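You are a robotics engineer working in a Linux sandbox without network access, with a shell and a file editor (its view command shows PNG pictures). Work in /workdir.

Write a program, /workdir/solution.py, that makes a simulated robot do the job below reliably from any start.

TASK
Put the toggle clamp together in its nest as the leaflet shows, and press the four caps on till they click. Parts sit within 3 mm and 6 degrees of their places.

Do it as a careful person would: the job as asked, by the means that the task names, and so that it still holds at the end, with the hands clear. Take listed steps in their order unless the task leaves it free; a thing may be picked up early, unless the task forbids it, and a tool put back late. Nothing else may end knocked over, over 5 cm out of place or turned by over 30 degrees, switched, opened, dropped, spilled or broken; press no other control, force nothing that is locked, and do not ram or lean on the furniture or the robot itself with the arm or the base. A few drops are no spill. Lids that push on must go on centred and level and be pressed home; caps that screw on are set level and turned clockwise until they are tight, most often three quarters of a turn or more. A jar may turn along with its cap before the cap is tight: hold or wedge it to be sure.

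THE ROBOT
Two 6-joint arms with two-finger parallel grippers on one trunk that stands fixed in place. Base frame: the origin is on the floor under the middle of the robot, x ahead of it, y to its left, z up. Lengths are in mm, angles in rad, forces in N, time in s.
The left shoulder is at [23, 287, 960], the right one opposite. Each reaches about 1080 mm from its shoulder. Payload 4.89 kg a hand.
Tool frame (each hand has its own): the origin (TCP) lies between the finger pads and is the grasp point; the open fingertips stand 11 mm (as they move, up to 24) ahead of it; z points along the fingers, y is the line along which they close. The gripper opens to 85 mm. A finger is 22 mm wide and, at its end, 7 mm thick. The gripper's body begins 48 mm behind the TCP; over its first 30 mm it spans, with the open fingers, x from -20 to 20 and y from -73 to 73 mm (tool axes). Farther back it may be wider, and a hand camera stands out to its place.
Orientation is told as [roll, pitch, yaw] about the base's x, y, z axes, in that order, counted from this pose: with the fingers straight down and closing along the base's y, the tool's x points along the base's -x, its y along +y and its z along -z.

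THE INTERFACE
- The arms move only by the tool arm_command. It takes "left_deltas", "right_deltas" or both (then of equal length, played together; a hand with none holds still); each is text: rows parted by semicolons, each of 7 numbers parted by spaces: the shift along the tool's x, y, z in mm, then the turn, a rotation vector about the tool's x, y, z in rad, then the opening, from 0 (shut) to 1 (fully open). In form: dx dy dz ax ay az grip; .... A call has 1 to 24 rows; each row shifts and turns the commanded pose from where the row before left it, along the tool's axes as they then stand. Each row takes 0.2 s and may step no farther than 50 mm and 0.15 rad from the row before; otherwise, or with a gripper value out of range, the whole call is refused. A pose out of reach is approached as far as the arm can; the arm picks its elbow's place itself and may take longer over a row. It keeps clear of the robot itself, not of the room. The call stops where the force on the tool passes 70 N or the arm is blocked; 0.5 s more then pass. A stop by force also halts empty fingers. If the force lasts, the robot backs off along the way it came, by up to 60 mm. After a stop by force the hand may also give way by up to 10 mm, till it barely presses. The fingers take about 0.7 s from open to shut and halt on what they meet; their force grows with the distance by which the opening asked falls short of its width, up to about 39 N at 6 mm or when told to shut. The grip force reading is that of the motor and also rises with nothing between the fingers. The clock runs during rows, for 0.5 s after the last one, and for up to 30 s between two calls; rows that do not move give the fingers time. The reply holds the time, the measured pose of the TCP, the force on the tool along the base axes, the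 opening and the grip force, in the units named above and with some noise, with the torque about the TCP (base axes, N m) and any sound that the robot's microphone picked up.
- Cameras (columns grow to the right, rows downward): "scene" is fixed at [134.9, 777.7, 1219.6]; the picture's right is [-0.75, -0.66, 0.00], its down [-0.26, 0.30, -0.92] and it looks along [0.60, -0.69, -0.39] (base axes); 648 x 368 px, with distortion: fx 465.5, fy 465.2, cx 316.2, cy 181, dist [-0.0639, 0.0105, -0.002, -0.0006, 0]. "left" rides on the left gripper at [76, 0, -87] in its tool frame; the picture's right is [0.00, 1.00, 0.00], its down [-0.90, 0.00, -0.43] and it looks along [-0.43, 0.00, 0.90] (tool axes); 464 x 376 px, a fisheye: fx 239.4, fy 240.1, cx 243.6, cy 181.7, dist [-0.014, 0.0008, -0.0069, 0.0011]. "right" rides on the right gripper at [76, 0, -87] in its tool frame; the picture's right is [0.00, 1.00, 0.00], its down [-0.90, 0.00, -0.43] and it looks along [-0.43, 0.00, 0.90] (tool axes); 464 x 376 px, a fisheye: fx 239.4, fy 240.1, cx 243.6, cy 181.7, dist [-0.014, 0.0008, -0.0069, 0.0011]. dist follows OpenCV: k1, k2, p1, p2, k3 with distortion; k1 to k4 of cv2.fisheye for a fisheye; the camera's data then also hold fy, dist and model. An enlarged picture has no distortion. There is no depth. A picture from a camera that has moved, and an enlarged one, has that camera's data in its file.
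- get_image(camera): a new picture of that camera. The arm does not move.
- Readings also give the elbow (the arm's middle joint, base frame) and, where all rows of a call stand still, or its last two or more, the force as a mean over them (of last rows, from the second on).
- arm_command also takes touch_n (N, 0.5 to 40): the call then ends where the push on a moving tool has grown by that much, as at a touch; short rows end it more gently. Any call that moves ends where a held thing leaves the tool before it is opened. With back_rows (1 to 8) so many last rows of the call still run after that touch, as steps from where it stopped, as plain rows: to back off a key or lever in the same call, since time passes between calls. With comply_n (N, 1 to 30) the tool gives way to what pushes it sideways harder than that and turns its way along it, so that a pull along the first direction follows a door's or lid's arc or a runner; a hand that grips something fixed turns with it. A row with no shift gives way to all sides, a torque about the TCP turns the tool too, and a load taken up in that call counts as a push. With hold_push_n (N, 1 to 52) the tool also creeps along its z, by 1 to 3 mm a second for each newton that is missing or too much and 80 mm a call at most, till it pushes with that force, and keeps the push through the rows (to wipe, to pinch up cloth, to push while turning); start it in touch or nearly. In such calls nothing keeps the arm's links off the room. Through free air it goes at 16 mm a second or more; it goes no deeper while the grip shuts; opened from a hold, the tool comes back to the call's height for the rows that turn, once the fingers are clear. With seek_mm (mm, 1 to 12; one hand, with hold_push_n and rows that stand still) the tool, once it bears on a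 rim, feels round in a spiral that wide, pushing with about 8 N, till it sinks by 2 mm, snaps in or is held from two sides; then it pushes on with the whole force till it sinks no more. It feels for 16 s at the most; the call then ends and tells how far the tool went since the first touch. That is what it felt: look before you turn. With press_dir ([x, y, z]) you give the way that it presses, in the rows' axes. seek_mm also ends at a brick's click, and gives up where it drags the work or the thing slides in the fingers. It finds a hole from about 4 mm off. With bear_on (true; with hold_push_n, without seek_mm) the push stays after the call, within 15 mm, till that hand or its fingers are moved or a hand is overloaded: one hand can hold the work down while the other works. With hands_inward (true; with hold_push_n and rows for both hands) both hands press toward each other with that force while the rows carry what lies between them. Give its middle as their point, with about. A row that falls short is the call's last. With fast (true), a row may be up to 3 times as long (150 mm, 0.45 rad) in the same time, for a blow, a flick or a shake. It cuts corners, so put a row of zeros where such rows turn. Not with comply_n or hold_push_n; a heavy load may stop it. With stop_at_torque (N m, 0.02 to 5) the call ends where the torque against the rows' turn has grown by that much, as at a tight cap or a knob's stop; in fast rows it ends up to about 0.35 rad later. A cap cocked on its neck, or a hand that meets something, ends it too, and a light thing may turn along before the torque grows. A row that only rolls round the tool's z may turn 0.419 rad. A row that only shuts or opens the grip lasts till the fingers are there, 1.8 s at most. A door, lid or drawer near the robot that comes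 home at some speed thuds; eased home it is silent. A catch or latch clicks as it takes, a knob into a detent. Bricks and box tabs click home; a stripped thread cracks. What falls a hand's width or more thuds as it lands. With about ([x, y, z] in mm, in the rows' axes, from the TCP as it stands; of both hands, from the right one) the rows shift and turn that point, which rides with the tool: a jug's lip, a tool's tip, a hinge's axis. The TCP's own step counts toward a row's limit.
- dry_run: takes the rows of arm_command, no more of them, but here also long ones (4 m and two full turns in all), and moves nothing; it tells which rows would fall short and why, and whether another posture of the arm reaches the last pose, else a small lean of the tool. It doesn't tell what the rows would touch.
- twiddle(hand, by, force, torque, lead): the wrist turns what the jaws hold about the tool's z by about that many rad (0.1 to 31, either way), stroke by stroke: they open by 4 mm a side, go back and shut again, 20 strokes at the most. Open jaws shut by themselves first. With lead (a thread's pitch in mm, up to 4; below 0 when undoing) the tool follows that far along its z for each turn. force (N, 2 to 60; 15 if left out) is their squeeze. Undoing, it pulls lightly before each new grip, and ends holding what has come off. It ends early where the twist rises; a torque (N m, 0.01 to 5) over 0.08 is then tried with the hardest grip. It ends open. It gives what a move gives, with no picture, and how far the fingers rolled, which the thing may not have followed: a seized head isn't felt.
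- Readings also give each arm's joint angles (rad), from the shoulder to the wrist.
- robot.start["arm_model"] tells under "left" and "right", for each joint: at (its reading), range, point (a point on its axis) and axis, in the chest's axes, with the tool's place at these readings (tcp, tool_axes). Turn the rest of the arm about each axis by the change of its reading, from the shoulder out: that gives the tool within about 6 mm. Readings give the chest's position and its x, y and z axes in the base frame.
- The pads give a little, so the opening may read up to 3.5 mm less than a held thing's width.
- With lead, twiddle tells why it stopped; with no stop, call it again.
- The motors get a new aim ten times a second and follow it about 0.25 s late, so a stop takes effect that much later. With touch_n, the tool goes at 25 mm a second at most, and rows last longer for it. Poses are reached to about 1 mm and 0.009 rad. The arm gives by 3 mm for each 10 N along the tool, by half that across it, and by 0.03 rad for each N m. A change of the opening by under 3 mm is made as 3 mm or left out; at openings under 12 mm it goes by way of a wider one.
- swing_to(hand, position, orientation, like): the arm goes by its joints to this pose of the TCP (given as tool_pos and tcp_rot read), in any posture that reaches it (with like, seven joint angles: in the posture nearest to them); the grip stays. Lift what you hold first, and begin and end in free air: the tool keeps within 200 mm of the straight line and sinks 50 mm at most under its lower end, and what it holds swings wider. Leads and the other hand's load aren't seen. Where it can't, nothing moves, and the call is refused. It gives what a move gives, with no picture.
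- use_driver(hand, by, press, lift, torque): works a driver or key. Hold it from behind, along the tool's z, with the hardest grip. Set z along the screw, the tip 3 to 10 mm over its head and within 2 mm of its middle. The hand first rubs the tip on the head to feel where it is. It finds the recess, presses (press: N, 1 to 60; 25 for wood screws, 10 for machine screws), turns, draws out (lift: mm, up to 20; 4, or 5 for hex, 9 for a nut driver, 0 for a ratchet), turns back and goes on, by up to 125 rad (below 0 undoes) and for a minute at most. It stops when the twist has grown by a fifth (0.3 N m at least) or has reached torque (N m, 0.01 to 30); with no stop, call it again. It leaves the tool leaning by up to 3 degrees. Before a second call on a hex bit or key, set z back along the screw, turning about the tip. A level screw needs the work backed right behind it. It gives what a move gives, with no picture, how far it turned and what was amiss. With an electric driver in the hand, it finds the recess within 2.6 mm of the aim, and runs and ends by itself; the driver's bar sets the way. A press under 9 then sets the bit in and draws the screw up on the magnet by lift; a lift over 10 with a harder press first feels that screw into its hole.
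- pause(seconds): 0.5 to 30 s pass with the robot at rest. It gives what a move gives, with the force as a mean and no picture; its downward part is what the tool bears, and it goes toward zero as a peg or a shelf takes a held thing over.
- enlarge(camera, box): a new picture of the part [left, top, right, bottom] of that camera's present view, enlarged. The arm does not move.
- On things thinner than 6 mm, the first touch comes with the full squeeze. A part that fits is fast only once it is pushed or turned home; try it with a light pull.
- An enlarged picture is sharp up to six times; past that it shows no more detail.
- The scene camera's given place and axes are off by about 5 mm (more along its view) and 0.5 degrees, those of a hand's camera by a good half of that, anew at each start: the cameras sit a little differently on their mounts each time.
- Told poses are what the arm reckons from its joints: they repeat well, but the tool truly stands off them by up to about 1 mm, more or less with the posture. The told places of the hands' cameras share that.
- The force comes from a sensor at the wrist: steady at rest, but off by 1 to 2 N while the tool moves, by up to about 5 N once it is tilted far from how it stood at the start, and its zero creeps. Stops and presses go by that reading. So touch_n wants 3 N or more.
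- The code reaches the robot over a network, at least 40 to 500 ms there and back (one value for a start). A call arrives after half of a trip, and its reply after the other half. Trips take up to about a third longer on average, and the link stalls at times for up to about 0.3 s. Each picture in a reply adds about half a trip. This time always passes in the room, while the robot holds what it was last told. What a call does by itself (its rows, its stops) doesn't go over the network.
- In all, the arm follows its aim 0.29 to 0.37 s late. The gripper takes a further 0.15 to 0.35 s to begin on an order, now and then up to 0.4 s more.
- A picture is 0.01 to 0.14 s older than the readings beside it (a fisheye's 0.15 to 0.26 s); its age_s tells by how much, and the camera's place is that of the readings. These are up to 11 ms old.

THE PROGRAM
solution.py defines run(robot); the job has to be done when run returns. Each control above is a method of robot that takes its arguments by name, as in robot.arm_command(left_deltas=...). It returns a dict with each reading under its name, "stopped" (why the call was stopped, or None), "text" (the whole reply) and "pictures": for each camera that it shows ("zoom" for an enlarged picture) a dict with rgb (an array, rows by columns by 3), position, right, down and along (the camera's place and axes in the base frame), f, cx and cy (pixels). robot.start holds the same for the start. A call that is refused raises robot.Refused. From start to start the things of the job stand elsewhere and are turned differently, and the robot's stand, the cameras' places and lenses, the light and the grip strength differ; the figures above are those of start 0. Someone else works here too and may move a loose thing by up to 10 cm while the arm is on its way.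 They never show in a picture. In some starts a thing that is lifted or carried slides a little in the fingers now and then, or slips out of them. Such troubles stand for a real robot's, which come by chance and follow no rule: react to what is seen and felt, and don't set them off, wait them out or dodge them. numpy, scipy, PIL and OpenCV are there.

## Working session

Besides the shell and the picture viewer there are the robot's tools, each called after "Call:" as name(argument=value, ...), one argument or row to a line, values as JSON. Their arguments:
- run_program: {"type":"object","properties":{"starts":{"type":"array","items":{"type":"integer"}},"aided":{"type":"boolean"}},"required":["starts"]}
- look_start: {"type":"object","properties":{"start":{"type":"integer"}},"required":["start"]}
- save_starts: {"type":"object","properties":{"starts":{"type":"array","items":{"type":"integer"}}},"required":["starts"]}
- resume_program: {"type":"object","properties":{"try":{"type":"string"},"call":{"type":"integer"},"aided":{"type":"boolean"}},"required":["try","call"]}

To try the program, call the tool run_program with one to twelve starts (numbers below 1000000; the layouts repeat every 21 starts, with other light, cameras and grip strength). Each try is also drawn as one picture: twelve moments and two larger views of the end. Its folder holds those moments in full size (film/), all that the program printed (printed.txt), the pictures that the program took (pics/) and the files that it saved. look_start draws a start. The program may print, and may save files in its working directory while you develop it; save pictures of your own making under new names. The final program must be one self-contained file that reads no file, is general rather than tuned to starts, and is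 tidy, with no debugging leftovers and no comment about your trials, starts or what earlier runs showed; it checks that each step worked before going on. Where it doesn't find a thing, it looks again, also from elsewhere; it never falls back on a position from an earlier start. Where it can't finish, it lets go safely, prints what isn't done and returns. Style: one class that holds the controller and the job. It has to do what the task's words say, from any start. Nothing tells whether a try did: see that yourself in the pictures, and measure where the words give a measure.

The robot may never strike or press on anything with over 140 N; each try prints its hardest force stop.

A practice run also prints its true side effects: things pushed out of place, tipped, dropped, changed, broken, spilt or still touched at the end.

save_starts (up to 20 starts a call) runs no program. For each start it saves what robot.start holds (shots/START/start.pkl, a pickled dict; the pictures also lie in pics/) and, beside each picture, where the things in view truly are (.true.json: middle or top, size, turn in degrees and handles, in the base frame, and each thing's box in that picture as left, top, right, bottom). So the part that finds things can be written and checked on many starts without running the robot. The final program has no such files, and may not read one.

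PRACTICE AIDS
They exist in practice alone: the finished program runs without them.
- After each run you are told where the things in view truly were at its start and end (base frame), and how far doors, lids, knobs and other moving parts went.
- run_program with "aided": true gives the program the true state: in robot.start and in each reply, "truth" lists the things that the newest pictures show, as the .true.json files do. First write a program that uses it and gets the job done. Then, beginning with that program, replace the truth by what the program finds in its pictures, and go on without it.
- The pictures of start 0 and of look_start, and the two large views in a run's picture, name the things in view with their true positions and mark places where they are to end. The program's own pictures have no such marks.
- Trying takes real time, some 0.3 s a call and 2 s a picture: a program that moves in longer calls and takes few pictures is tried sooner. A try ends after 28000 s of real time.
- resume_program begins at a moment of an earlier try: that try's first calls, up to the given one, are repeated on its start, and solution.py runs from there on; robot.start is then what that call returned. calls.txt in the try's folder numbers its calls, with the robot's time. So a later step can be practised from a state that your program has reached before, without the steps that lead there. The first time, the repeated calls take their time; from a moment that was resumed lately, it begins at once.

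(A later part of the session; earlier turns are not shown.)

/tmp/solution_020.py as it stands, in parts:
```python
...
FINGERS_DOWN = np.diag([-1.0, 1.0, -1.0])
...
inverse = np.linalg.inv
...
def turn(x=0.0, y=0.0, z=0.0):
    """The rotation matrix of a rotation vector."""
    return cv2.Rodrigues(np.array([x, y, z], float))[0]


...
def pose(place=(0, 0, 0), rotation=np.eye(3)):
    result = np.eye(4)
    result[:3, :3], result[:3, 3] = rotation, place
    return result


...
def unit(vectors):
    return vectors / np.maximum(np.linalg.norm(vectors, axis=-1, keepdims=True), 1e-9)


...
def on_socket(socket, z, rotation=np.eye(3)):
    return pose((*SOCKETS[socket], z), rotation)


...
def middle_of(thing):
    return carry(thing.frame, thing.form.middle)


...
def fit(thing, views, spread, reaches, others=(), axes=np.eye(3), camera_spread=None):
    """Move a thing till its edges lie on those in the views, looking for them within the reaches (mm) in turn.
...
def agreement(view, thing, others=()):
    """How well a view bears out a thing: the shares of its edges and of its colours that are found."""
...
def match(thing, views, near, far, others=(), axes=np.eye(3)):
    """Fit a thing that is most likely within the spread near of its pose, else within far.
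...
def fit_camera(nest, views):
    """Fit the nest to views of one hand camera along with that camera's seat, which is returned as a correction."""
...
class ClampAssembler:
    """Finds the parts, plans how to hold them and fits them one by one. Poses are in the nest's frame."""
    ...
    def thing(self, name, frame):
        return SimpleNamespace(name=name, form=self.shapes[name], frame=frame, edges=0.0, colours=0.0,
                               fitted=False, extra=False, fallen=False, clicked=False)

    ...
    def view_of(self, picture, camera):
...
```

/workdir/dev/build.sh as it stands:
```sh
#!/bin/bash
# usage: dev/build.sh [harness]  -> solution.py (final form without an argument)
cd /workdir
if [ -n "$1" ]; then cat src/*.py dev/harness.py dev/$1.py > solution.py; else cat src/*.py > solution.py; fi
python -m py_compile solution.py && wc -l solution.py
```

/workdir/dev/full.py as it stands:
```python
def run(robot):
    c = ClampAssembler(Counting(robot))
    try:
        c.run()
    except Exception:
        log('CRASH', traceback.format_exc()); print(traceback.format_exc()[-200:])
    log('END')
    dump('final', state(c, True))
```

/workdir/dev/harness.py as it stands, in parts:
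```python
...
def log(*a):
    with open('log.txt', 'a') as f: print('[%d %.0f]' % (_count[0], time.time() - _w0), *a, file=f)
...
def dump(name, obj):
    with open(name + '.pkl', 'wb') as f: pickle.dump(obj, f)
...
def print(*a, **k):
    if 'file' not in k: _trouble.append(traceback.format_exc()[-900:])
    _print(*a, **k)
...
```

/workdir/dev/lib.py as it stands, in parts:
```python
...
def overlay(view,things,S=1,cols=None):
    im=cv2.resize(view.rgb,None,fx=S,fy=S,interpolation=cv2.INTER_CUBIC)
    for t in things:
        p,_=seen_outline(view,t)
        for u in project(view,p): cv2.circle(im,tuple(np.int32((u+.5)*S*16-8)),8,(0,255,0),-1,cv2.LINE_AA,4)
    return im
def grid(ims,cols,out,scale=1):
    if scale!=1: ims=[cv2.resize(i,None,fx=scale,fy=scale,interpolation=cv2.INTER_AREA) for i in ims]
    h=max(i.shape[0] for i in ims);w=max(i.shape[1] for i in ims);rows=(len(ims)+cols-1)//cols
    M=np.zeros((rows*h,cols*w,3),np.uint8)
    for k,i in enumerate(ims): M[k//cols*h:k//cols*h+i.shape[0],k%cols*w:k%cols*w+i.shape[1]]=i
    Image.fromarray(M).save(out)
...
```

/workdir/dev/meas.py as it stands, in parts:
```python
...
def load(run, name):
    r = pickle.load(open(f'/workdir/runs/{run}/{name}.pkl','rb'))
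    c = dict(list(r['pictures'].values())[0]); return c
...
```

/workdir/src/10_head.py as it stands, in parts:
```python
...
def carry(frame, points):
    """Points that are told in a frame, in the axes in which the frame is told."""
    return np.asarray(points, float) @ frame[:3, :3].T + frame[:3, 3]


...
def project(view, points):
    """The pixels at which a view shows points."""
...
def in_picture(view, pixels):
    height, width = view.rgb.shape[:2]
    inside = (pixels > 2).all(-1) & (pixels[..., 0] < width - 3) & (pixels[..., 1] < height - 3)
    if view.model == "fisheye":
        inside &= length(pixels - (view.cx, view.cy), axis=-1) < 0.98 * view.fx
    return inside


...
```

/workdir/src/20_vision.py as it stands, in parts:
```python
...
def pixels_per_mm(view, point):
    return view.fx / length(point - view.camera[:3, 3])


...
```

```bash
cd /workdir && export OMP_NUM_THREADS=1 OPENBLAS_NUM_THREADS=1 && python - <<'E'
import json,glob,collections
print(collections.Counter(t['tilt'] for f in glob.glob('/workdir/shots/*/pics/*.true.json') for t in json.load(open(f))['things'] if t['name']=='push cap'))
E
cat > /tmp/e10.py <<'E'
exec(open('/workdir/dev/lib.py').read())
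import os
out=[]
for r in sorted(glob.glob('/workdir/runs/01[1-9]_*')):
    fs=sorted(glob.glob(r+'/v*.pkl'))
    prev=None
    for f in fs:
        try: d=pickle.load(open(f,'rb'))
        except Exception as e: continue
        if prev is not None:
            v=SimpleNamespace(**prev[1]['view'])
            for t in d['state']['things']:
                if t['name']=='cap' and t['frame'][2,2]<.9 and getattr(v,'model',None) is None:
                    m=carry(t['frame'],(0,0,6.5))
                    if in_picture(v,project(v,m[None])).all() and pixels_per_mm(v,m)>2.5:
                        out.append((prev[0],t['frame'])); 
        prev=(f,d)
pickle.dump(out,open('/tmp/caps.pkl','wb'))
for f,fr in out: print(f[14:],np.round(fr[:3,2],2),np.round(fr[:3,3]))
E
time python /tmp/e10.py | head -100
```

```text
Counter({0: 195})
011_start21/v0463.pkl [0.56 0.83 0.  ] [168. 102.   0.]
011_start21/v0477.pkl [-1.    0.03 -0.  ] [  52. -103.   -1.]
013_start75/v0113.pkl [ 0.12  0.99 -0.  ] [144. 163.   0.]
013_start79/v0211.pkl [ 1.   -0.01  0.  ] [362. 108.   8.]
013_start83/v0080.pkl [0.26 0.97 0.  ] [162. 109.   0.]
014_start102/v0368.pkl [-0.03 -1.   -0.  ] [11. 50. 16.]
014_start102/v0376.pkl [-0.03 -1.   -0.  ] [11. 50. 16.]
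014_start102/v0390.pkl [-0.03 -1.   -0.  ] [11. 50. 16.]
014_start102/v0397.pkl [-0.03 -1.   -0.  ] [11. 50. 16.]
014_start102/v0448.pkl [-0.03 -1.   -0.  ] [11. 50. 16.]
014_start102/v0455.pkl [-0.03 -1.   -0.  ] [11. 50. 16.]
014_start102/v0477.pkl [-0.03 -1.   -0.  ] [11. 50. 16.]
014_start102/v0484.pkl [-0.03 -1.   -0.  ] [11. 50. 16.]
014_start102/v0506.pkl [-0.03 -1.   -0.  ] [11. 50. 16.]
014_start102/v0513.pkl [-0.03 -1.   -0.  ] [11. 50. 16.]
014_start102/v0535.pkl [-0.03 -1.   -0.  ] [11. 50. 16.]
014_start102/v0542.pkl [-0.03 -1.   -0.  ] [11. 50. 16.]
014_start102/v0564.pkl [-0.03 -1.   -0.  ] [11. 50. 16.]
014_start102/v0571.pkl [-0.03 -1.   -0.  ] [11. 50. 16.]
014_start102/v0593.pkl [-0.03 -1.   -0.  ] [11. 50. 16.]
014_start102/v0600.pkl [-0.03 -1.   -0.  ] [11. 50. 16.]
014_start102/v0651.pkl [-0.03 -1.   -0.  ] [11. 50. 16.]
014_start102/v0658.pkl [-0.03 -1.   -0.  ] [11. 50. 16.]
014_start102/v0680.pkl [-0.03 -1.   -0.  ] [11. 50. 16.]
014_start102/v0687.pkl [-0.03 -1.   -0.  ] [11. 50. 16.]
014_start102/v0802.pkl [-0.03 -1.   -0.  ] [11. 50. 16.]
014_start102/v0809.pkl [-0.03 -1.   -0.  ] [11. 50. 16.]
014_start102/v0859.pkl [ 1.   -0.03  0.  ] [10. 48.  8.]
014_start102/v0866.pkl [ 1.   -0.03  0.  ] [10. 48.  8.]
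014_start102/v0888.pkl [ 1.   -0.03  0.  ] [10. 48.  8.]
014_start102/v0895.pkl [ 1.   -0.03  0.  ] [10. 48.  8.]
014_start102/v0919.pkl [ 1.   -0.03  0.  ] [10. 48.  8.]
014_start102/v0926.pkl [ 1.   -0.03  0.  ] [10. 48.  8.]
014_start102/v0948.pkl [ 1.   -0.03  0.  ] [10. 48.  8.]
014_start102/v0955.pkl [ 1.   -0.03  0.  ] [10. 48.  8.]
014_start102/v0978.pkl [ 1.   -0.03  0.  ] [10. 48.  8.]
014_start102/v0985.pkl [ 1.   -0.03  0.  ] [10. 48.  8.]
014_start104/v0110.pkl [-0.26 -0.97  0.  ] [165. 120.  -0.]
014_start104/v0904.pkl [-0.96  0.27  0.  ] [22. 19.  8.]
014_start104/v0975.pkl [-0.91  0.42  0.  ] [21. 13.  8.]
014_start104/v0982.pkl [-0.91  0.42  0.  ] [21. 13.  8.]
014_start104/v0984.pkl [-0.91  0.42  0.  ] [21. 13.  8.]
014_start104/v0986.pkl [-0.91  0.42  0.  ] [21. 13.  8.]
014_start104/v0988.pkl [-0.92  0.39  0.  ] [19. 15.  8.]
014_start104/v0992.pkl [-0.92  0.39  0.  ] [19. 15.  8.]
014_start84/v0370.pkl [ 0.57  0.82 -0.  ] [168. 102.  -0.]
014_start84/v0385.pkl [-0.86  0.51 -0.  ] [  48. -106.    0.]
015_start104/v0268.pkl [0.97 0.26 0.  ] [  4. -22.   8.]
015_start104/v0270.pkl [0.97 0.26 0.  ] [  4. -22.   8.]
016_start105/v0235.pkl [0.57 0.82 0.  ] [168. 103.  -0.]
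016_start105/v0380.pkl [0.57 0.82 0.  ] [168. 103.  -0.]
016_start105/v0382.pkl [0.57 0.82 0.  ] [168. 103.  -0.]
016_start105/v0384.pkl [0.57 0.82 0.  ] [168. 102.   0.]
016_start105/v0419.pkl [-0.87  0.5   0.  ] [  49. -104.    0.]
016_start105/v0421.pkl [-0.87  0.5   0.  ] [  49. -104.    0.]
016_start105/v0423.pkl [-0.88  0.47  0.  ] [  49. -105.   -0.]
016_start105/v0480.pkl [ 0.87  0.49 -0.  ] [171.  45.  -0.]
016_start105/v0482.pkl [ 0.87  0.49 -0.  ] [171.  45.  -0.]
016_start105/v0485.pkl [0.86 0.51 0.  ] [170.  44.  -0.]
016_start106/v0295.pkl [-0. -1.  0.] [-139.  -28.   -0.]
016_start106/v0297.pkl [-0. -1.  0.] [-139.  -28.   -0.]
016_start107/v0221.pkl [ 0.14  0.99 -0.  ] [ 22. -14.   8.]
016_start107/v0224.pkl [ 0.14  0.99 -0.  ] [ 22. -14.   8.]
016_start107/v0233.pkl [ 0.17  0.98 -0.05] [ 16. -13.   6.]
016_start110/v0512.pkl [-1.    0.01 -0.  ] [98. 17.  8.]
016_start110/v0514.pkl [-1.    0.01 -0.  ] [98. 17.  8.]
016_start110/v0558.pkl [0.99 0.12 0.  ] [66. 43.  8.]
016_start110/v0560.pkl [1.  0.1 0. ] [69. 25.  8.]
016_start110/v0560.pkl [0.99 0.12 0.  ] [66. 43.  8.]
016_start110/v0562.pkl [1.  0.1 0. ] [69. 25.  8.]
016_start110/v0562.pkl [0.99 0.12 0.  ] [66. 43.  8.]
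016_start113/v0304.pkl [-0.15 -0.99  0.  ] [ 5. 58.  8.]
016_start113/v0306.pkl [-0.15 -0.99  0.  ] [ 5. 58.  8.]
016_start113/v0369.pkl [-0.02 -1.   -0.  ] [ 3. 58.  8.]
016_start113/v0371.pkl [-0.02 -1.   -0.  ] [ 3. 58.  8.]
016_start123/v0325.pkl [-0.  0. -1.] [189.  17.   5.]
016_start123/v0340.pkl [-0.86  0.5   0.01] [  48. -105.    3.]
016_start123/v0342.pkl [-0.86  0.5   0.01] [  48. -105.    3.]
016_start123/v0344.pkl [-0.87  0.5   0.  ] [  52. -108.    0.]
016_start123/v0347.pkl [-0.85  0.52  0.03] [  51. -107.    0.]
016_start123/v0350.pkl [-0.85  0.52  0.03] [  51. -107.    0.]
016_start123/v0352.pkl [-0.85  0.52  0.03] [  51. -107.    0.]
016_start123/v0361.pkl [-0.96  0.28 -0.  ] [ -38. -113.   -0.]
016_start123/v0363.pkl [-0.96  0.28 -0.  ] [ -38. -113.   -0.]
016_start123/v0365.pkl [-0.97  0.26 -0.  ] [ -36. -112.    0.]
016_start123/v0376.pkl [1.   0.05 0.  ] [66. 56.  8.]
016_start123/v0417.pkl [1.   0.05 0.  ] [66. 56.  8.]
016_start123/v0426.pkl [1.   0.05 0.  ] [66. 56.  8.]
016_start123/v0428.pkl [1.   0.05 0.  ] [66. 56.  8.]
016_start125/v0085.pkl [0.25 0.97 0.  ] [161. 109.  -0.]
016_start125/v0375.pkl [-0.12 -0.99 -0.  ] [ 3. 60.  8.]
016_start125/v0377.pkl [-0.12 -0.99 -0.  ] [ 3. 60.  8.]
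017_start112/v0517.pkl [-0.58  0.81  0.  ] [  2. -47.   7.]
017_start112/v0519.pkl [-0.58  0.81  0.  ] [  2. -47.   7.]
017_start112/v0555.pkl [ 0.99 -0.13  0.  ] [69. 59.  8.]
017_start113/v0062.pkl [-0.27 -0.96 -0.  ] [69. 58.  8.]
017_start113/v0064.pkl [-0.27 -0.96 -0.  ] [69. 58.  8.]
017_start123/v0495.pkl [ 0.1  -0.99  0.  ] [-245.  104.    3.]
017_start123/v0497.pkl [ 0.1  -0.99  0.  ] [-245.  104.    3.]
017_start125/v0084.pkl [0.27 0.96 0.  ] [162. 108.   0.]
real	0m27.582s
user	0m2.465s
sys	0m2.475s
```

```bash
cd /workdir && cat > solution.py <<'E'
import numpy as np, pickle
from scipy.spatial.transform import Rotation
from PIL import Image
def run(robot):
    s=robot.start
    print(s["text"])
    g=0
    r=robot.enlarge(camera="left",box=[170,150,320,300]); print(r["text"][:300])
    r=robot.get_image(camera="left")
    r=robot.get_image(camera="scene")
    r=robot.enlarge(camera="scene",box=[250,130,370,220])
    R=Rotation.from_euler("xyz",s["left_tcp_rot"]).as_matrix()@np.diag([-1.,1,-1])
    print(R)
    r=robot.pause(seconds=1); print(r["text"])
    r=robot.arm_command(left_deltas=";".join(["0 0 0 0 0 0 0"]*10),hold_push_n=10,press_dir=(-R[2]).tolist()); print(r["text"])
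    r=robot.enlarge(camera="left",box=[170,150,320,300])
    up=R[2]*1.0
    r=robot.arm_command(left_deltas=";".join([f"{up[0]} {up[1]} {up[2]} 0 0 0 0"]*8+["0 0 0 0 0 0 0"]*3)); print(r["text"])
    r=robot.enlarge(camera="left",box=[170,150,320,300])
E
```

```text
(no output)
```

Call:
resume_program(
  try="021_start147",
  call=572,
)

```text
start 147: the program ran to its end; ended at 1440 s after 9 calls; force stops 0; side effects: tc cap3 is still touched; picture: runs/022_start147/film.png
truly, at the start (base frame, mm): pivot pin middle [855.0, -235.0, 766.0], turned -61.0 degrees; pivot pin middle [980.0, -284.0, 758.0], turned -113.0 degrees; pivot pin middle [818.0, -292.0, 766.0], turned -51.0 degrees; pivot pin middle [628.0, -10.0, 758.0], turned 136.0 degrees; lower base cheek middle [765.0, 451.0, 742.0], turned 77.0 degrees; toggle link middle [894.0, -340.0, 760.0], turned -91.0 degrees; bronze bush middle [612.0, -211.0, 746.0], turned 164.0 degrees; upper base cheek middle [915.0, 306.0, 773.0], turned -86.0 degrees; toggle link middle [893.0, -392.0, 760.0], turned -91.0 degrees; bronze bush middle [816.0, -354.0, 754.0], turned -177.0 degrees; clamp arm middle [685.0, 431.0, 746.0], turned 7.0 degrees; clamp handle middle [658.0, -457.0, 749.0], turned -110.0 degrees; clamp spindle middle [658.0, 247.0, 748.0], turned 17.0 degrees; push cap middle [693.0, -327.0, 746.0], turned 83.0 degrees; push cap middle [607.0, -55.0, 746.0], turned 178.0 degrees; push cap middle [629.0, -250.0, 746.0], turned -113.0 degrees
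truly, at the end (base frame, mm): pivot pin middle [854.0, -30.0, 779.0], turned -101.0 degrees; pivot pin middle [856.0, 20.0, 779.0], turned -32.0 degrees; lower base cheek middle [819.0, -5.0, 762.0], turned -90.0 degrees; toggle link middle [839.0, 20.0, 770.0], turned -90.0 degrees; upper base cheek middle [819.0, -5.0, 794.0], turned -90.0 degrees; toggle link middle [839.0, 20.0, 786.0], turned -91.0 degrees; clamp arm middle [855.0, -46.0, 778.0], turned -90.0 degrees; clamp handle middle [806.0, 81.0, 778.0], turned -91.0 degrees; clamp spindle middle [658.0, 247.0, 748.0], turned 17.0 degrees; push cap middle [693.0, -327.0, 746.0], turned 83.0 degrees; push cap middle [788.0, 20.0, 795.0], turned -164.0 degrees; push cap middle [629.0, -250.0, 746.0], turned -113.0 degrees; push cap middle [821.0, 20.0, 799.0], turned -138.0 degrees; leaflet middle [1054.0, 7.0, 873.0], turned -91.0 degrees; plate rest middle [914.0, 367.0, 752.0], turned -85.0 degrees; small parts board middle [840.0, -323.0, 749.0], turned -91.0 degrees
8268268e-04 -4.49133535e-01]]
t: 1433.6
left_tool_pos: [828.2, 37.3, 813.6]
left_tcp_rot: [-0.002, 1.105, 1.192]
left_wrist_force: [0.0, 0.5, 1.3]
left_mean force: [0.14, 0.41, 1.09]
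left_moment: [0.02, -0.06, -0.01]
left_gripper_width: 16.0
left_finger_force: 27.8
left_joint angles: [0.056, 1.232, 0.0, 0.667, 1.337, 0.559, 0.932]
left_elbow: [460.1, 391.1, 1101.1]
right_tool_pos: [481.2, -358.8, 1083.9]
right_tcp_rot: [0.0, -0.009, -0.169]
right_wrist_force: [0.5, 0.2, -0.2]
right_mean force: [0.47, 0.16, -0.22]
right_moment: [-0.05, 0.06, 0.01]
right_gripper_width: 21.6
right_finger_force: 0.0
right_joint angles: [-0.175, -0.206, 0.0, 1.906, 1.71, 1.571, -0.005]
right_elbow: [-23.7, -398.2, 1376.1]
chest position: [-0.0, -0.0, 959.9]
chest axes: [[1.0, 0.0, 0.0], [0.0, 1.0, 0.0], [0.0, 0.0, 1.0]]
t: 1436.3
left_tool_pos: [828.2, 37.4, 813.2]
left_tcp_rot: [-0.009, 1.11, 1.187]
left_wrist_force: [0.4, -0.1, 9.3]
left_mean force: [0.26, 0.12, 8.81]
left_moment: [-0.14, 0.02, -0.06]
left_gripper_width: 16.0
left_finger_force: 28.0
left_joint angles: [0.056, 1.232, 0.0, 0.667, 1.335, 0.553, 0.927]
left_elbow: [460.1, 391.1, 1101.1]
right_tool_pos: [481.0, -358.8, 1084.0]
right_tcp_rot: [0.0, -0.009, -0.169]
right_wrist_force: [0.5, 0.2, -0.3]
right_mean force: [0.47, 0.16, -0.18]
right_moment: [-0.05, 0.05, 0.0]
right_gripper_width: 21.6
right_finger_force: 0.0
right_joint angles: [-0.175, -0.206, 0.0, 1.906, 1.71, 1.571, -0.005]
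right_elbow: [-23.7, -398.2, 1376.1]
left joints allow a turn about the tool's z of: [4.014, -2.094]
chest position: [-0.2, -0.0, 959.9]
chest axes: [[1.0, 0.0, 0.0003], [0.0, 1.0, 0.0], [-0.0003, 0.0, 1.0]]
t: 1439.4
left_tool_pos: [828.0, 36.9, 816.1]
left_tcp_rot: [0.0, 1.103, 1.195]
left_wrist_force: [0.2, 1.2, -0.7]
left_mean force: [0.36, 1.27, -0.83]
left_moment: [0.0, -0.02, -0.04]
left_gripper_width: 16.0
left_finger_force: 28.7
left_joint angles: [0.056, 1.227, 0.0, 0.668, 1.339, 0.56, 0.937]
left_elbow: [459.2, 389.9, 1103.0]
right_tool_pos: [481.2, -358.8, 1083.9]
right_tcp_rot: [0.0, -0.009, -0.169]
right_wrist_force: [0.4, 0.0, -0.2]
right_mean force: [0.46, 0.15, -0.18]
right_moment: [-0.01, 0.04, 0.0]
right_gripper_width: 21.6
right_finger_force: 0.0
right_joint angles: [-0.175, -0.206, 0.0, 1.906, 1.71, 1.571, -0.005]
right_elbow: [-23.7, -398.2, 1376.1]
left joints allow a turn about the tool's z of: [4.014, -2.094]
chest position: [-0.0, -0.0, 959.9]
chest axes: [[1.0, 0.0, 0.0], [0.0, 1.0, 0.0], [0.0, 0.0, 1.0]]
```

```bash
cd /workdir && dev/build.sh && cmp solution.py /tmp/solution_020.py && export OMP_NUM_THREADS=1 OPENBLAS_NUM_THREADS=1 && cat > /tmp/e11.py <<'E'
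exec(open('/workdir/dev/lib.py').read())
run='021_start147'
start=pickle.load(open('/workdir/shots/0/start.pkl','rb'))
c=ClampAssembler(SimpleNamespace(start=start))
N=pose((788.3,20,748),turn(z=-np.pi/2))
c.base={k:inverse(N) for k in c.base}
def pv(n,hand,gap=85):
    j=json.load(open(f'/workdir/runs/{run}/pics/{n:03d}_zoom.json')); j['rgb']=np.array(Image.open(f'/workdir/runs/{run}/pics/{n:03d}_zoom.png').convert('RGB'))
    v=c.view_of(j,hand); v.gap=gap; return v
ns=sorted(int(f.split('/')[-1][:3]) for f in glob.glob(f'/workdir/runs/{run}/pics/*_zoom.png'))
print(ns[:14])
for hand,grp in (('right',ns[:6]),('left',ns[6:12])):
    vs=[pv(n,hand) for n in grp]; nest=c.thing('nest',np.eye(4)); cor=fit_camera(nest,vs)
    print(hand,[round(agreement(v,nest)[0],2) for v in vs],cor[:3,3],nest.frame[:3,3])
    c.base[hand]=inverse(nest.frame)@c.base[hand]; c.correction[hand]=cor
ims=[]
for n,hand in ((626,'left'),(634,'left'),(672,'right')):
    v=pv(n,hand,16); v.bench_colour=np.log(np.median(pv(618 if hand=='left' else 665,hand).rgb[:60].reshape(-1,3),0)+4.)
    tool=v.tool
    T=c.base['left']@pose((828.0,36.9,816.1),Rotation.from_euler('xyz',(0,1.103,1.195)).as_matrix()@FINGERS_DOWN)
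    in_hand=inverse(T)@on_socket('B',44.0)
    t=c.thing('cap',tool@in_hand); print(n,'prior',t.frame[:3,3],t.frame[:3,2],np.round(agreement(v,t),2))
    across, sight = tool[:3, 1], middle_of(t) - v.camera[:3, 3]
    depth = unit(sight - across * (across @ sight)); axes=np.c_[np.cross(across, depth), across, depth]
    f0=t.frame
    fit(t,[v],(0.8, 0.6, 0.15, .005,.005, 0.01),np.geomspace(2,.45,5),axes=axes); print('  near',(t.frame-f0)[:3,3],np.round(agreement(v,t),2)); ims.append(overlay(v,[t],2)[300:630,300:630])
    t.frame=f0
    s=match(t,[v],(0.8, 0.6, 0.15, .005,.005, 0.01), (5, 0.6, 5, 0.02, 0.2, 0.02),axes=axes)
    print('  match',round(s,2),(t.frame-f0)[:3,3],t.frame[:3,2]); ims.append(overlay(v,[t],2)[300:630,300:630])
grid([np.uint8(255*(i/255.)**.6) for i in ims],4,'/tmp/m.png')
E
python /tmp/e11.py
```

```text
1972 solution.py
[4, 7, 9, 12, 14, 17, 22, 24, 27, 29, 33, 35, 38, 40]
right [np.float32(0.92), np.float32(1.0), np.float32(0.97), np.float32(0.78), np.float32(0.95), np.float32(0.96)] [ 5.21 -0.81 -3.12] [-0.36 -0.94 -1.06]
left [np.float32(0.93), np.float32(0.99), np.float32(0.96), np.float32(0.9), np.float32(0.98), np.float32(0.92)] [ 3.94 -0.06  5.35] [-0.99 -0.04 -0.29]
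626 prior [-3.34 33.11 55.99] [-0.07  0.03  1.  ] [0.59 0.66]
  near [ 0.68 -0.04  0.36] [0.62 0.75]
  match 0.9 [-1.13  0.23  5.17] [ 0.07 -0.01  1.  ]
634 prior [-0.2  32.5  51.89] [-0.  0.  1.] [0.6  0.75]
  near [ 1.36 -0.17  0.63] [0.84 0.94]
  match 0.99 [0.97 0.   1.26] [ 0.05 -0.02  1.  ]
672 prior [-0.54 33.04 54.15] [0.07 0.03 1.  ] [0.6  0.51]
  near [ 0.23  0.04 -0.13] [0.62 0.45]
  match 0.98 [ 0.07 -0.37  5.4 ] [0.14 0.06 0.99]
```

View /tmp/m.png

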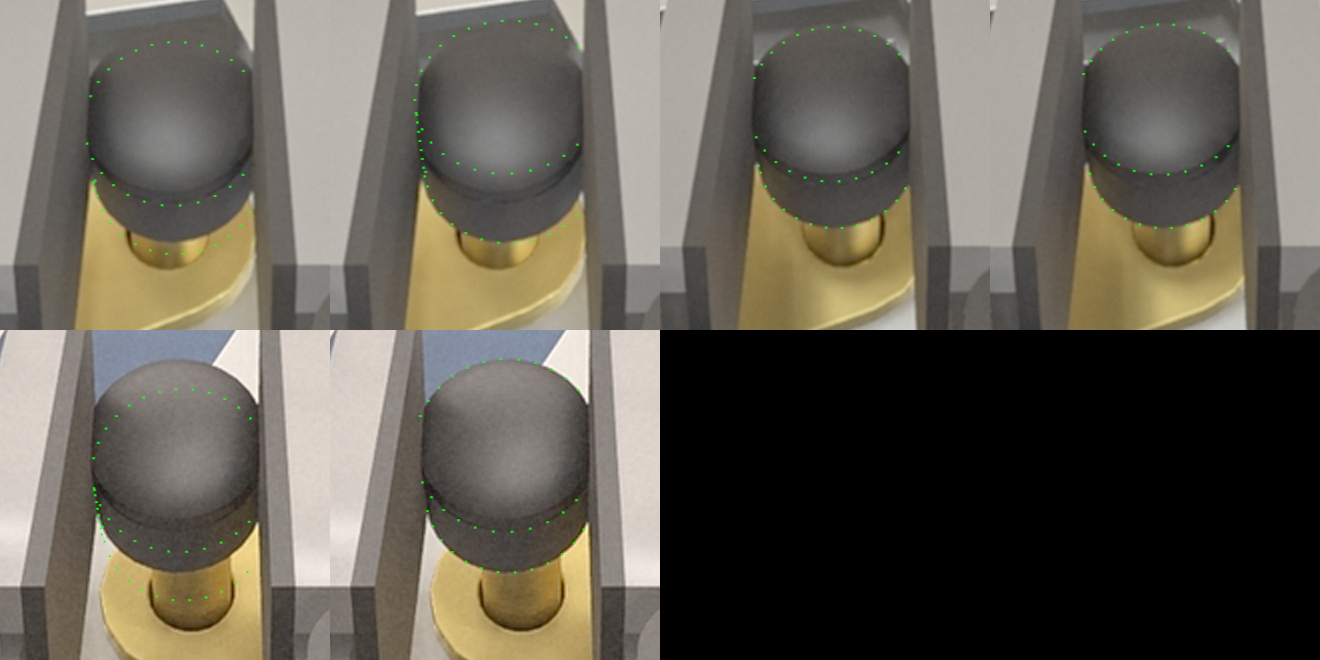

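```bash
cd /workdir && grep -n -A14 "def check_hold\|def insert" dev/full.py dev/harness.py | head -80; grep -h -i "hold" runs/019_start105/log.txt | head -8 | cut -c1-220
```

```text
[93 507]    REPLY {'seek_mm': 3, 'hold_push_n': 10} | the right tool went since the first touch: [-2.2, -1.8, -0.3] / stopped in row 4 (right hand): it sank and bears again, or is held from two sides; the commanded pose 
[282 1395]    REPLY {'seek_mm': 3, 'hold_push_n': 10} | the right tool went since the first touch: [1.0, 1.6, -11.7] / stopped in row 4 (right hand): it sank and bears again, or is held from two sides; the commanded pose
[318 1511]    REPLY {'seek_mm': 3, 'hold_push_n': 10} | the left tool went since the first touch: [0.3, -0.8, -11.5] / stopped in row 4 (left hand): it sank and bears again, or is held from two sides; the commanded pose 
[413 1948]    REPLY {'hold_push_n': 32} | heard: snap
[459 2124]    REPLY {'hold_push_n': 32} | heard: snap
[479 2213]    REPLY {'hold_push_n': 32} | heard: snap
[500 2300]    REPLY {'hold_push_n': 32} | heard: snap
```

```bash
cd /workdir && cat dev/full.py; sed -n 1,80p dev/harness.py; W=200 dev/lg 019_start105 400 420
```

```text
def run(robot):
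    c = ClampAssembler(Counting(robot))
    try:
        c.run()
    except Exception:
        log('CRASH', traceback.format_exc()); print(traceback.format_exc()[-200:])
    log('END')
    dump('final', state(c, True))


# ================================================================ development harness
import pickle, time, traceback
np.set_printoptions(precision=2, suppress=True, linewidth=200)
_count = [0]
_t0 = time.process_time(); _w0 = time.time()
def log(*a):
    with open('log.txt', 'a') as f: print('[%d %.0f]' % (_count[0], time.time() - _w0), *a, file=f)
class Counting:
    def __init__(s, robot): s._r = robot; s.start = robot.start; s.Refused = robot.Refused
    def __getattr__(s, name):
        f = getattr(s._r, name)
        def g(**kw):
            _count[0] += 1
            if _count[0] > 1000 or time.time() - _w0 > 3900: raise KeyError('too long')
            r = f(**kw)
            extra = [l for l in r['text'].split('\n') if l.strip() and not l.startswith(('left_', 'right_', 'chest', 't:', 'left joints', 'right joints', 'stops so far'))] if name == 'arm_command' else []
            if r.get('stopped') or extra:
                log('   REPLY', {k: v for k, v in kw.items() if 'deltas' not in k and k != 'press_dir'}, '|', ' / '.join(extra)[:400])
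            return r
        return g
def dump(name, obj):
    with open(name + '.pkl', 'wb') as f: pickle.dump(obj, f)
def slim(view):
    return {k: v for k, v in vars(view).items() if k != 'smooth'}
def state(c, full=False):
    return dict(base=c.base, correction=c.correction, bench=c.bench, lost=list(c.lost), setbacks=list(c.setbacks), start_pictures=c.robot.start['pictures'] if full else None, hands={h: None for h in c.hands}, aim=dict(c.aim), clicks=c.clicks, bench_colour=dict(c.bench_colour), gap=dict(c.gap), mount=c.mount,
                leaflet=None if c.leaflet is None else c.leaflet.frame, readings={k: v for k, v in c.readings.items() if k not in ('pictures', 'arm_model')},
                things=[{k: v for k, v in vars(t).items() if k not in ('form', 'move')} for t in c.things],
                held=None if c.held is None else {k: v for k, v in vars(c.held).items() if k not in ('form', 'move')})
_look = ClampAssembler.look
def _logged_look(self, *a, **k):
    view = _look(self, *a, **k)
    dump('v%04d' % _count[0], dict(view=slim(view), state=state(self)))
    return view
ClampAssembler.look = _logged_look
def wrap(name, before=None, after=None):
    inner = getattr(ClampAssembler, name)
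    def outer(self, *a, **k):
        memo = before(self, *a, **k) if before else None
        r = inner(self, *a, **k)
        if after: after(self, memo, r, *a, **k)
        return r
    setattr(ClampAssembler, name, outer)
def diff(a, b, axes, form):
    return (axes.T @ (carry(b, form.middle) - carry(a, form.middle))).round(1), np.degrees(axes.T @ angles(b[:3, :3] @ a[:3, :3].T)).round(1)
_last = {}
_match = match
def match(thing, *a, **k):
    r = _match(thing, *a, **k); _last.update(share=round(float(r), 2), frame=thing.frame); return r
wrap('fit_part', lambda c, name, seat: (dump('s%04d' % _count[0], state(c, True)), log('STEP', name, seat[:3, 3])))
wrap('feel_bench', lambda c, h: inverse(c.base[h])[2, 3], lambda c, m, r, h: log('felt', h, '%.2f -> %.2f' % (m, inverse(c.base[h])[2, 3])))
wrap('pick', lambda c, move, v: log('MOVE', move.part.name, move.hand, 'final' * move.final, 'cost %.1f' % move.cost, 'fall', move.fall, 'from', middle_of(move.part).round(), 'tilts',
     [round(np.degrees(np.arccos(-(f @ move.hold)[2, 2]))) for f in (move.source, move.goal)]), lambda c, m, r, move, v: log('picked' if r else 'PICK FAILED', c.opening(move.hand)))
wrap('pinpoint', lambda c, p, h, v: p.frame, lambda c, m, r, p, h, v: log('pinpoint' if r else 'PINPOINT FAILED', *diff(m, p.frame, np.eye(3), p.form), _last['share'], 'z %.1f' % p.frame[2, 3]))
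wrap('reach_for', None, lambda c, m, r, move, v: log('reached' if r else 'REACH FAILED', (c.tool(move.hand) - move.part.frame @ move.hold)[:3, 3].round(1)))
wrap('check_hold', lambda c, h: c.held.in_hand, lambda c, m, r, h: log('in hand' if r else 'HOLD UNCLEAR', *diff(m, c.held.in_hand, np.eye(3), c.held.form), _last['share']))
wrap('insert', lambda c, h, g, e: g @ inverse(c.held.in_hand), lambda c, m, r, h, g, e: log('inserted' if r else 'INSERT FAILED', (c.tool(h) - m)[:3, 3].round(1), c.readings[f'{h}_wrist_force']))
wrap('press_cap', lambda c, h: c.tool(h), lambda c, m, r, h: log('clicked' if r else 'NO CLICK', (c.tool(h) - m)[:3, 3].round(1)))
wrap('drag', None, lambda c, m, r, p, h, t, s: log('DRAGGED', p.name, h, t[:3, 3].round(), s.round()))
wrap('confirm', lambda c, p, s, h: s, lambda c, m, r, p, s, h: log('seated' if r else 'NOT SEATED', p.name, *diff(m, _last['frame'], np.eye(3), p.form), _last['share']))
wrap('set_down', lambda c, h, g, f=0: c.held, lambda c, m, r, h, g, f=0: log('set down', m.name, middle_of(m).round(), 'off', (m.frame - g)[:3, 3].round(1)))
wrap('check_pins', None, lambda c, m, r: log('pins', [(t.fitted, *middle_of(t).round().astype(int).tolist(), round(np.degrees(np.arccos(min(1, t.frame[2, 2])))), round(float(getattr(t, 'edges', 0)), 2)) for t in c.things if t.name == 'pin']))
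wrap('fallen_part', None, lambda c, m, r, n, v, p: log('FALLEN', n, 'near', p.round(), r and (middle_of(r).round(1), r.frame[2, :3].round(2), '%.2f %.2f %.2f' % (r.edges, r.colours, r.merit))))
wrap('arm_shift', None, lambda c, m, r: log('arm shift', r[:3, 3]))
wrap('attempt', None, lambda c, m, r, *t: r or log('TROUBLE', _trouble[-1:]))
_trouble = []
_print = print
def print(*a, **k):
    if 'file' not in k: _trouble.append(traceback.format_exc()[-900:])
    _print(*a, **k)
wrap('look_for', lambda c, e: e() or log('LOOK FOR', {n: c.spare(n) for n in GRIPS if c.spare(n)}))
wrap('survey', None, lambda c, m, r, *a: log('surveyed', stock(c)))
wrap('kept', lambda c, h: c.held, lambda c, m, r, h: (m is not None and not r) and log('LOST', m.name, c.tool(h)[:3, 3].round(), c.opening(h)))
def stock(c): return [(t.name, *middle_of(t).round().astype(int).tolist()) for t in c.things]
def _changes(c, m, r, v):
    new = stock(c); near = lambda a, l: any(a[0] == b[0] and length(np.subtract(a[1:], b[1:])) < 5 for b in l)
    gone, came = [a for a in m if not near(a, new)], [a for a in new if not near(a, m)]
    if m and (gone or came): log('STOCK -', gone, '+', came)
400 MOVE cap left final cost 1.1 fall 0 from [75. -181. -1.] tilts [0, 0]
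403 pinpoint [-0.1 0.3 0.7] [0. 0. 0.] 0.99 z -7.2
405 reached [0.2 0.3 -0.1]
407 picked 15.6
410 in hand [0.2 0.2 0.1] [0. -0. -0.] 1.0
412 REPLY {'touch_n': 5} | stopped in row 12 (left hand): TOUCH; the commanded pose now lies on the row's line, as far along as the tool got
412 inserted [-0.1 -0.1 2.5] [1.0, 0.2, 1.1]
413 REPLY {'hold_push_n': 32} | heard: snap
414 clicked [-0.1 1.6 -5.]
418 seated cap [0.1 0.4 0.3] [0.1 0.1 0.] 0.94
418 STEP cap [-1. 33. 40.]
```

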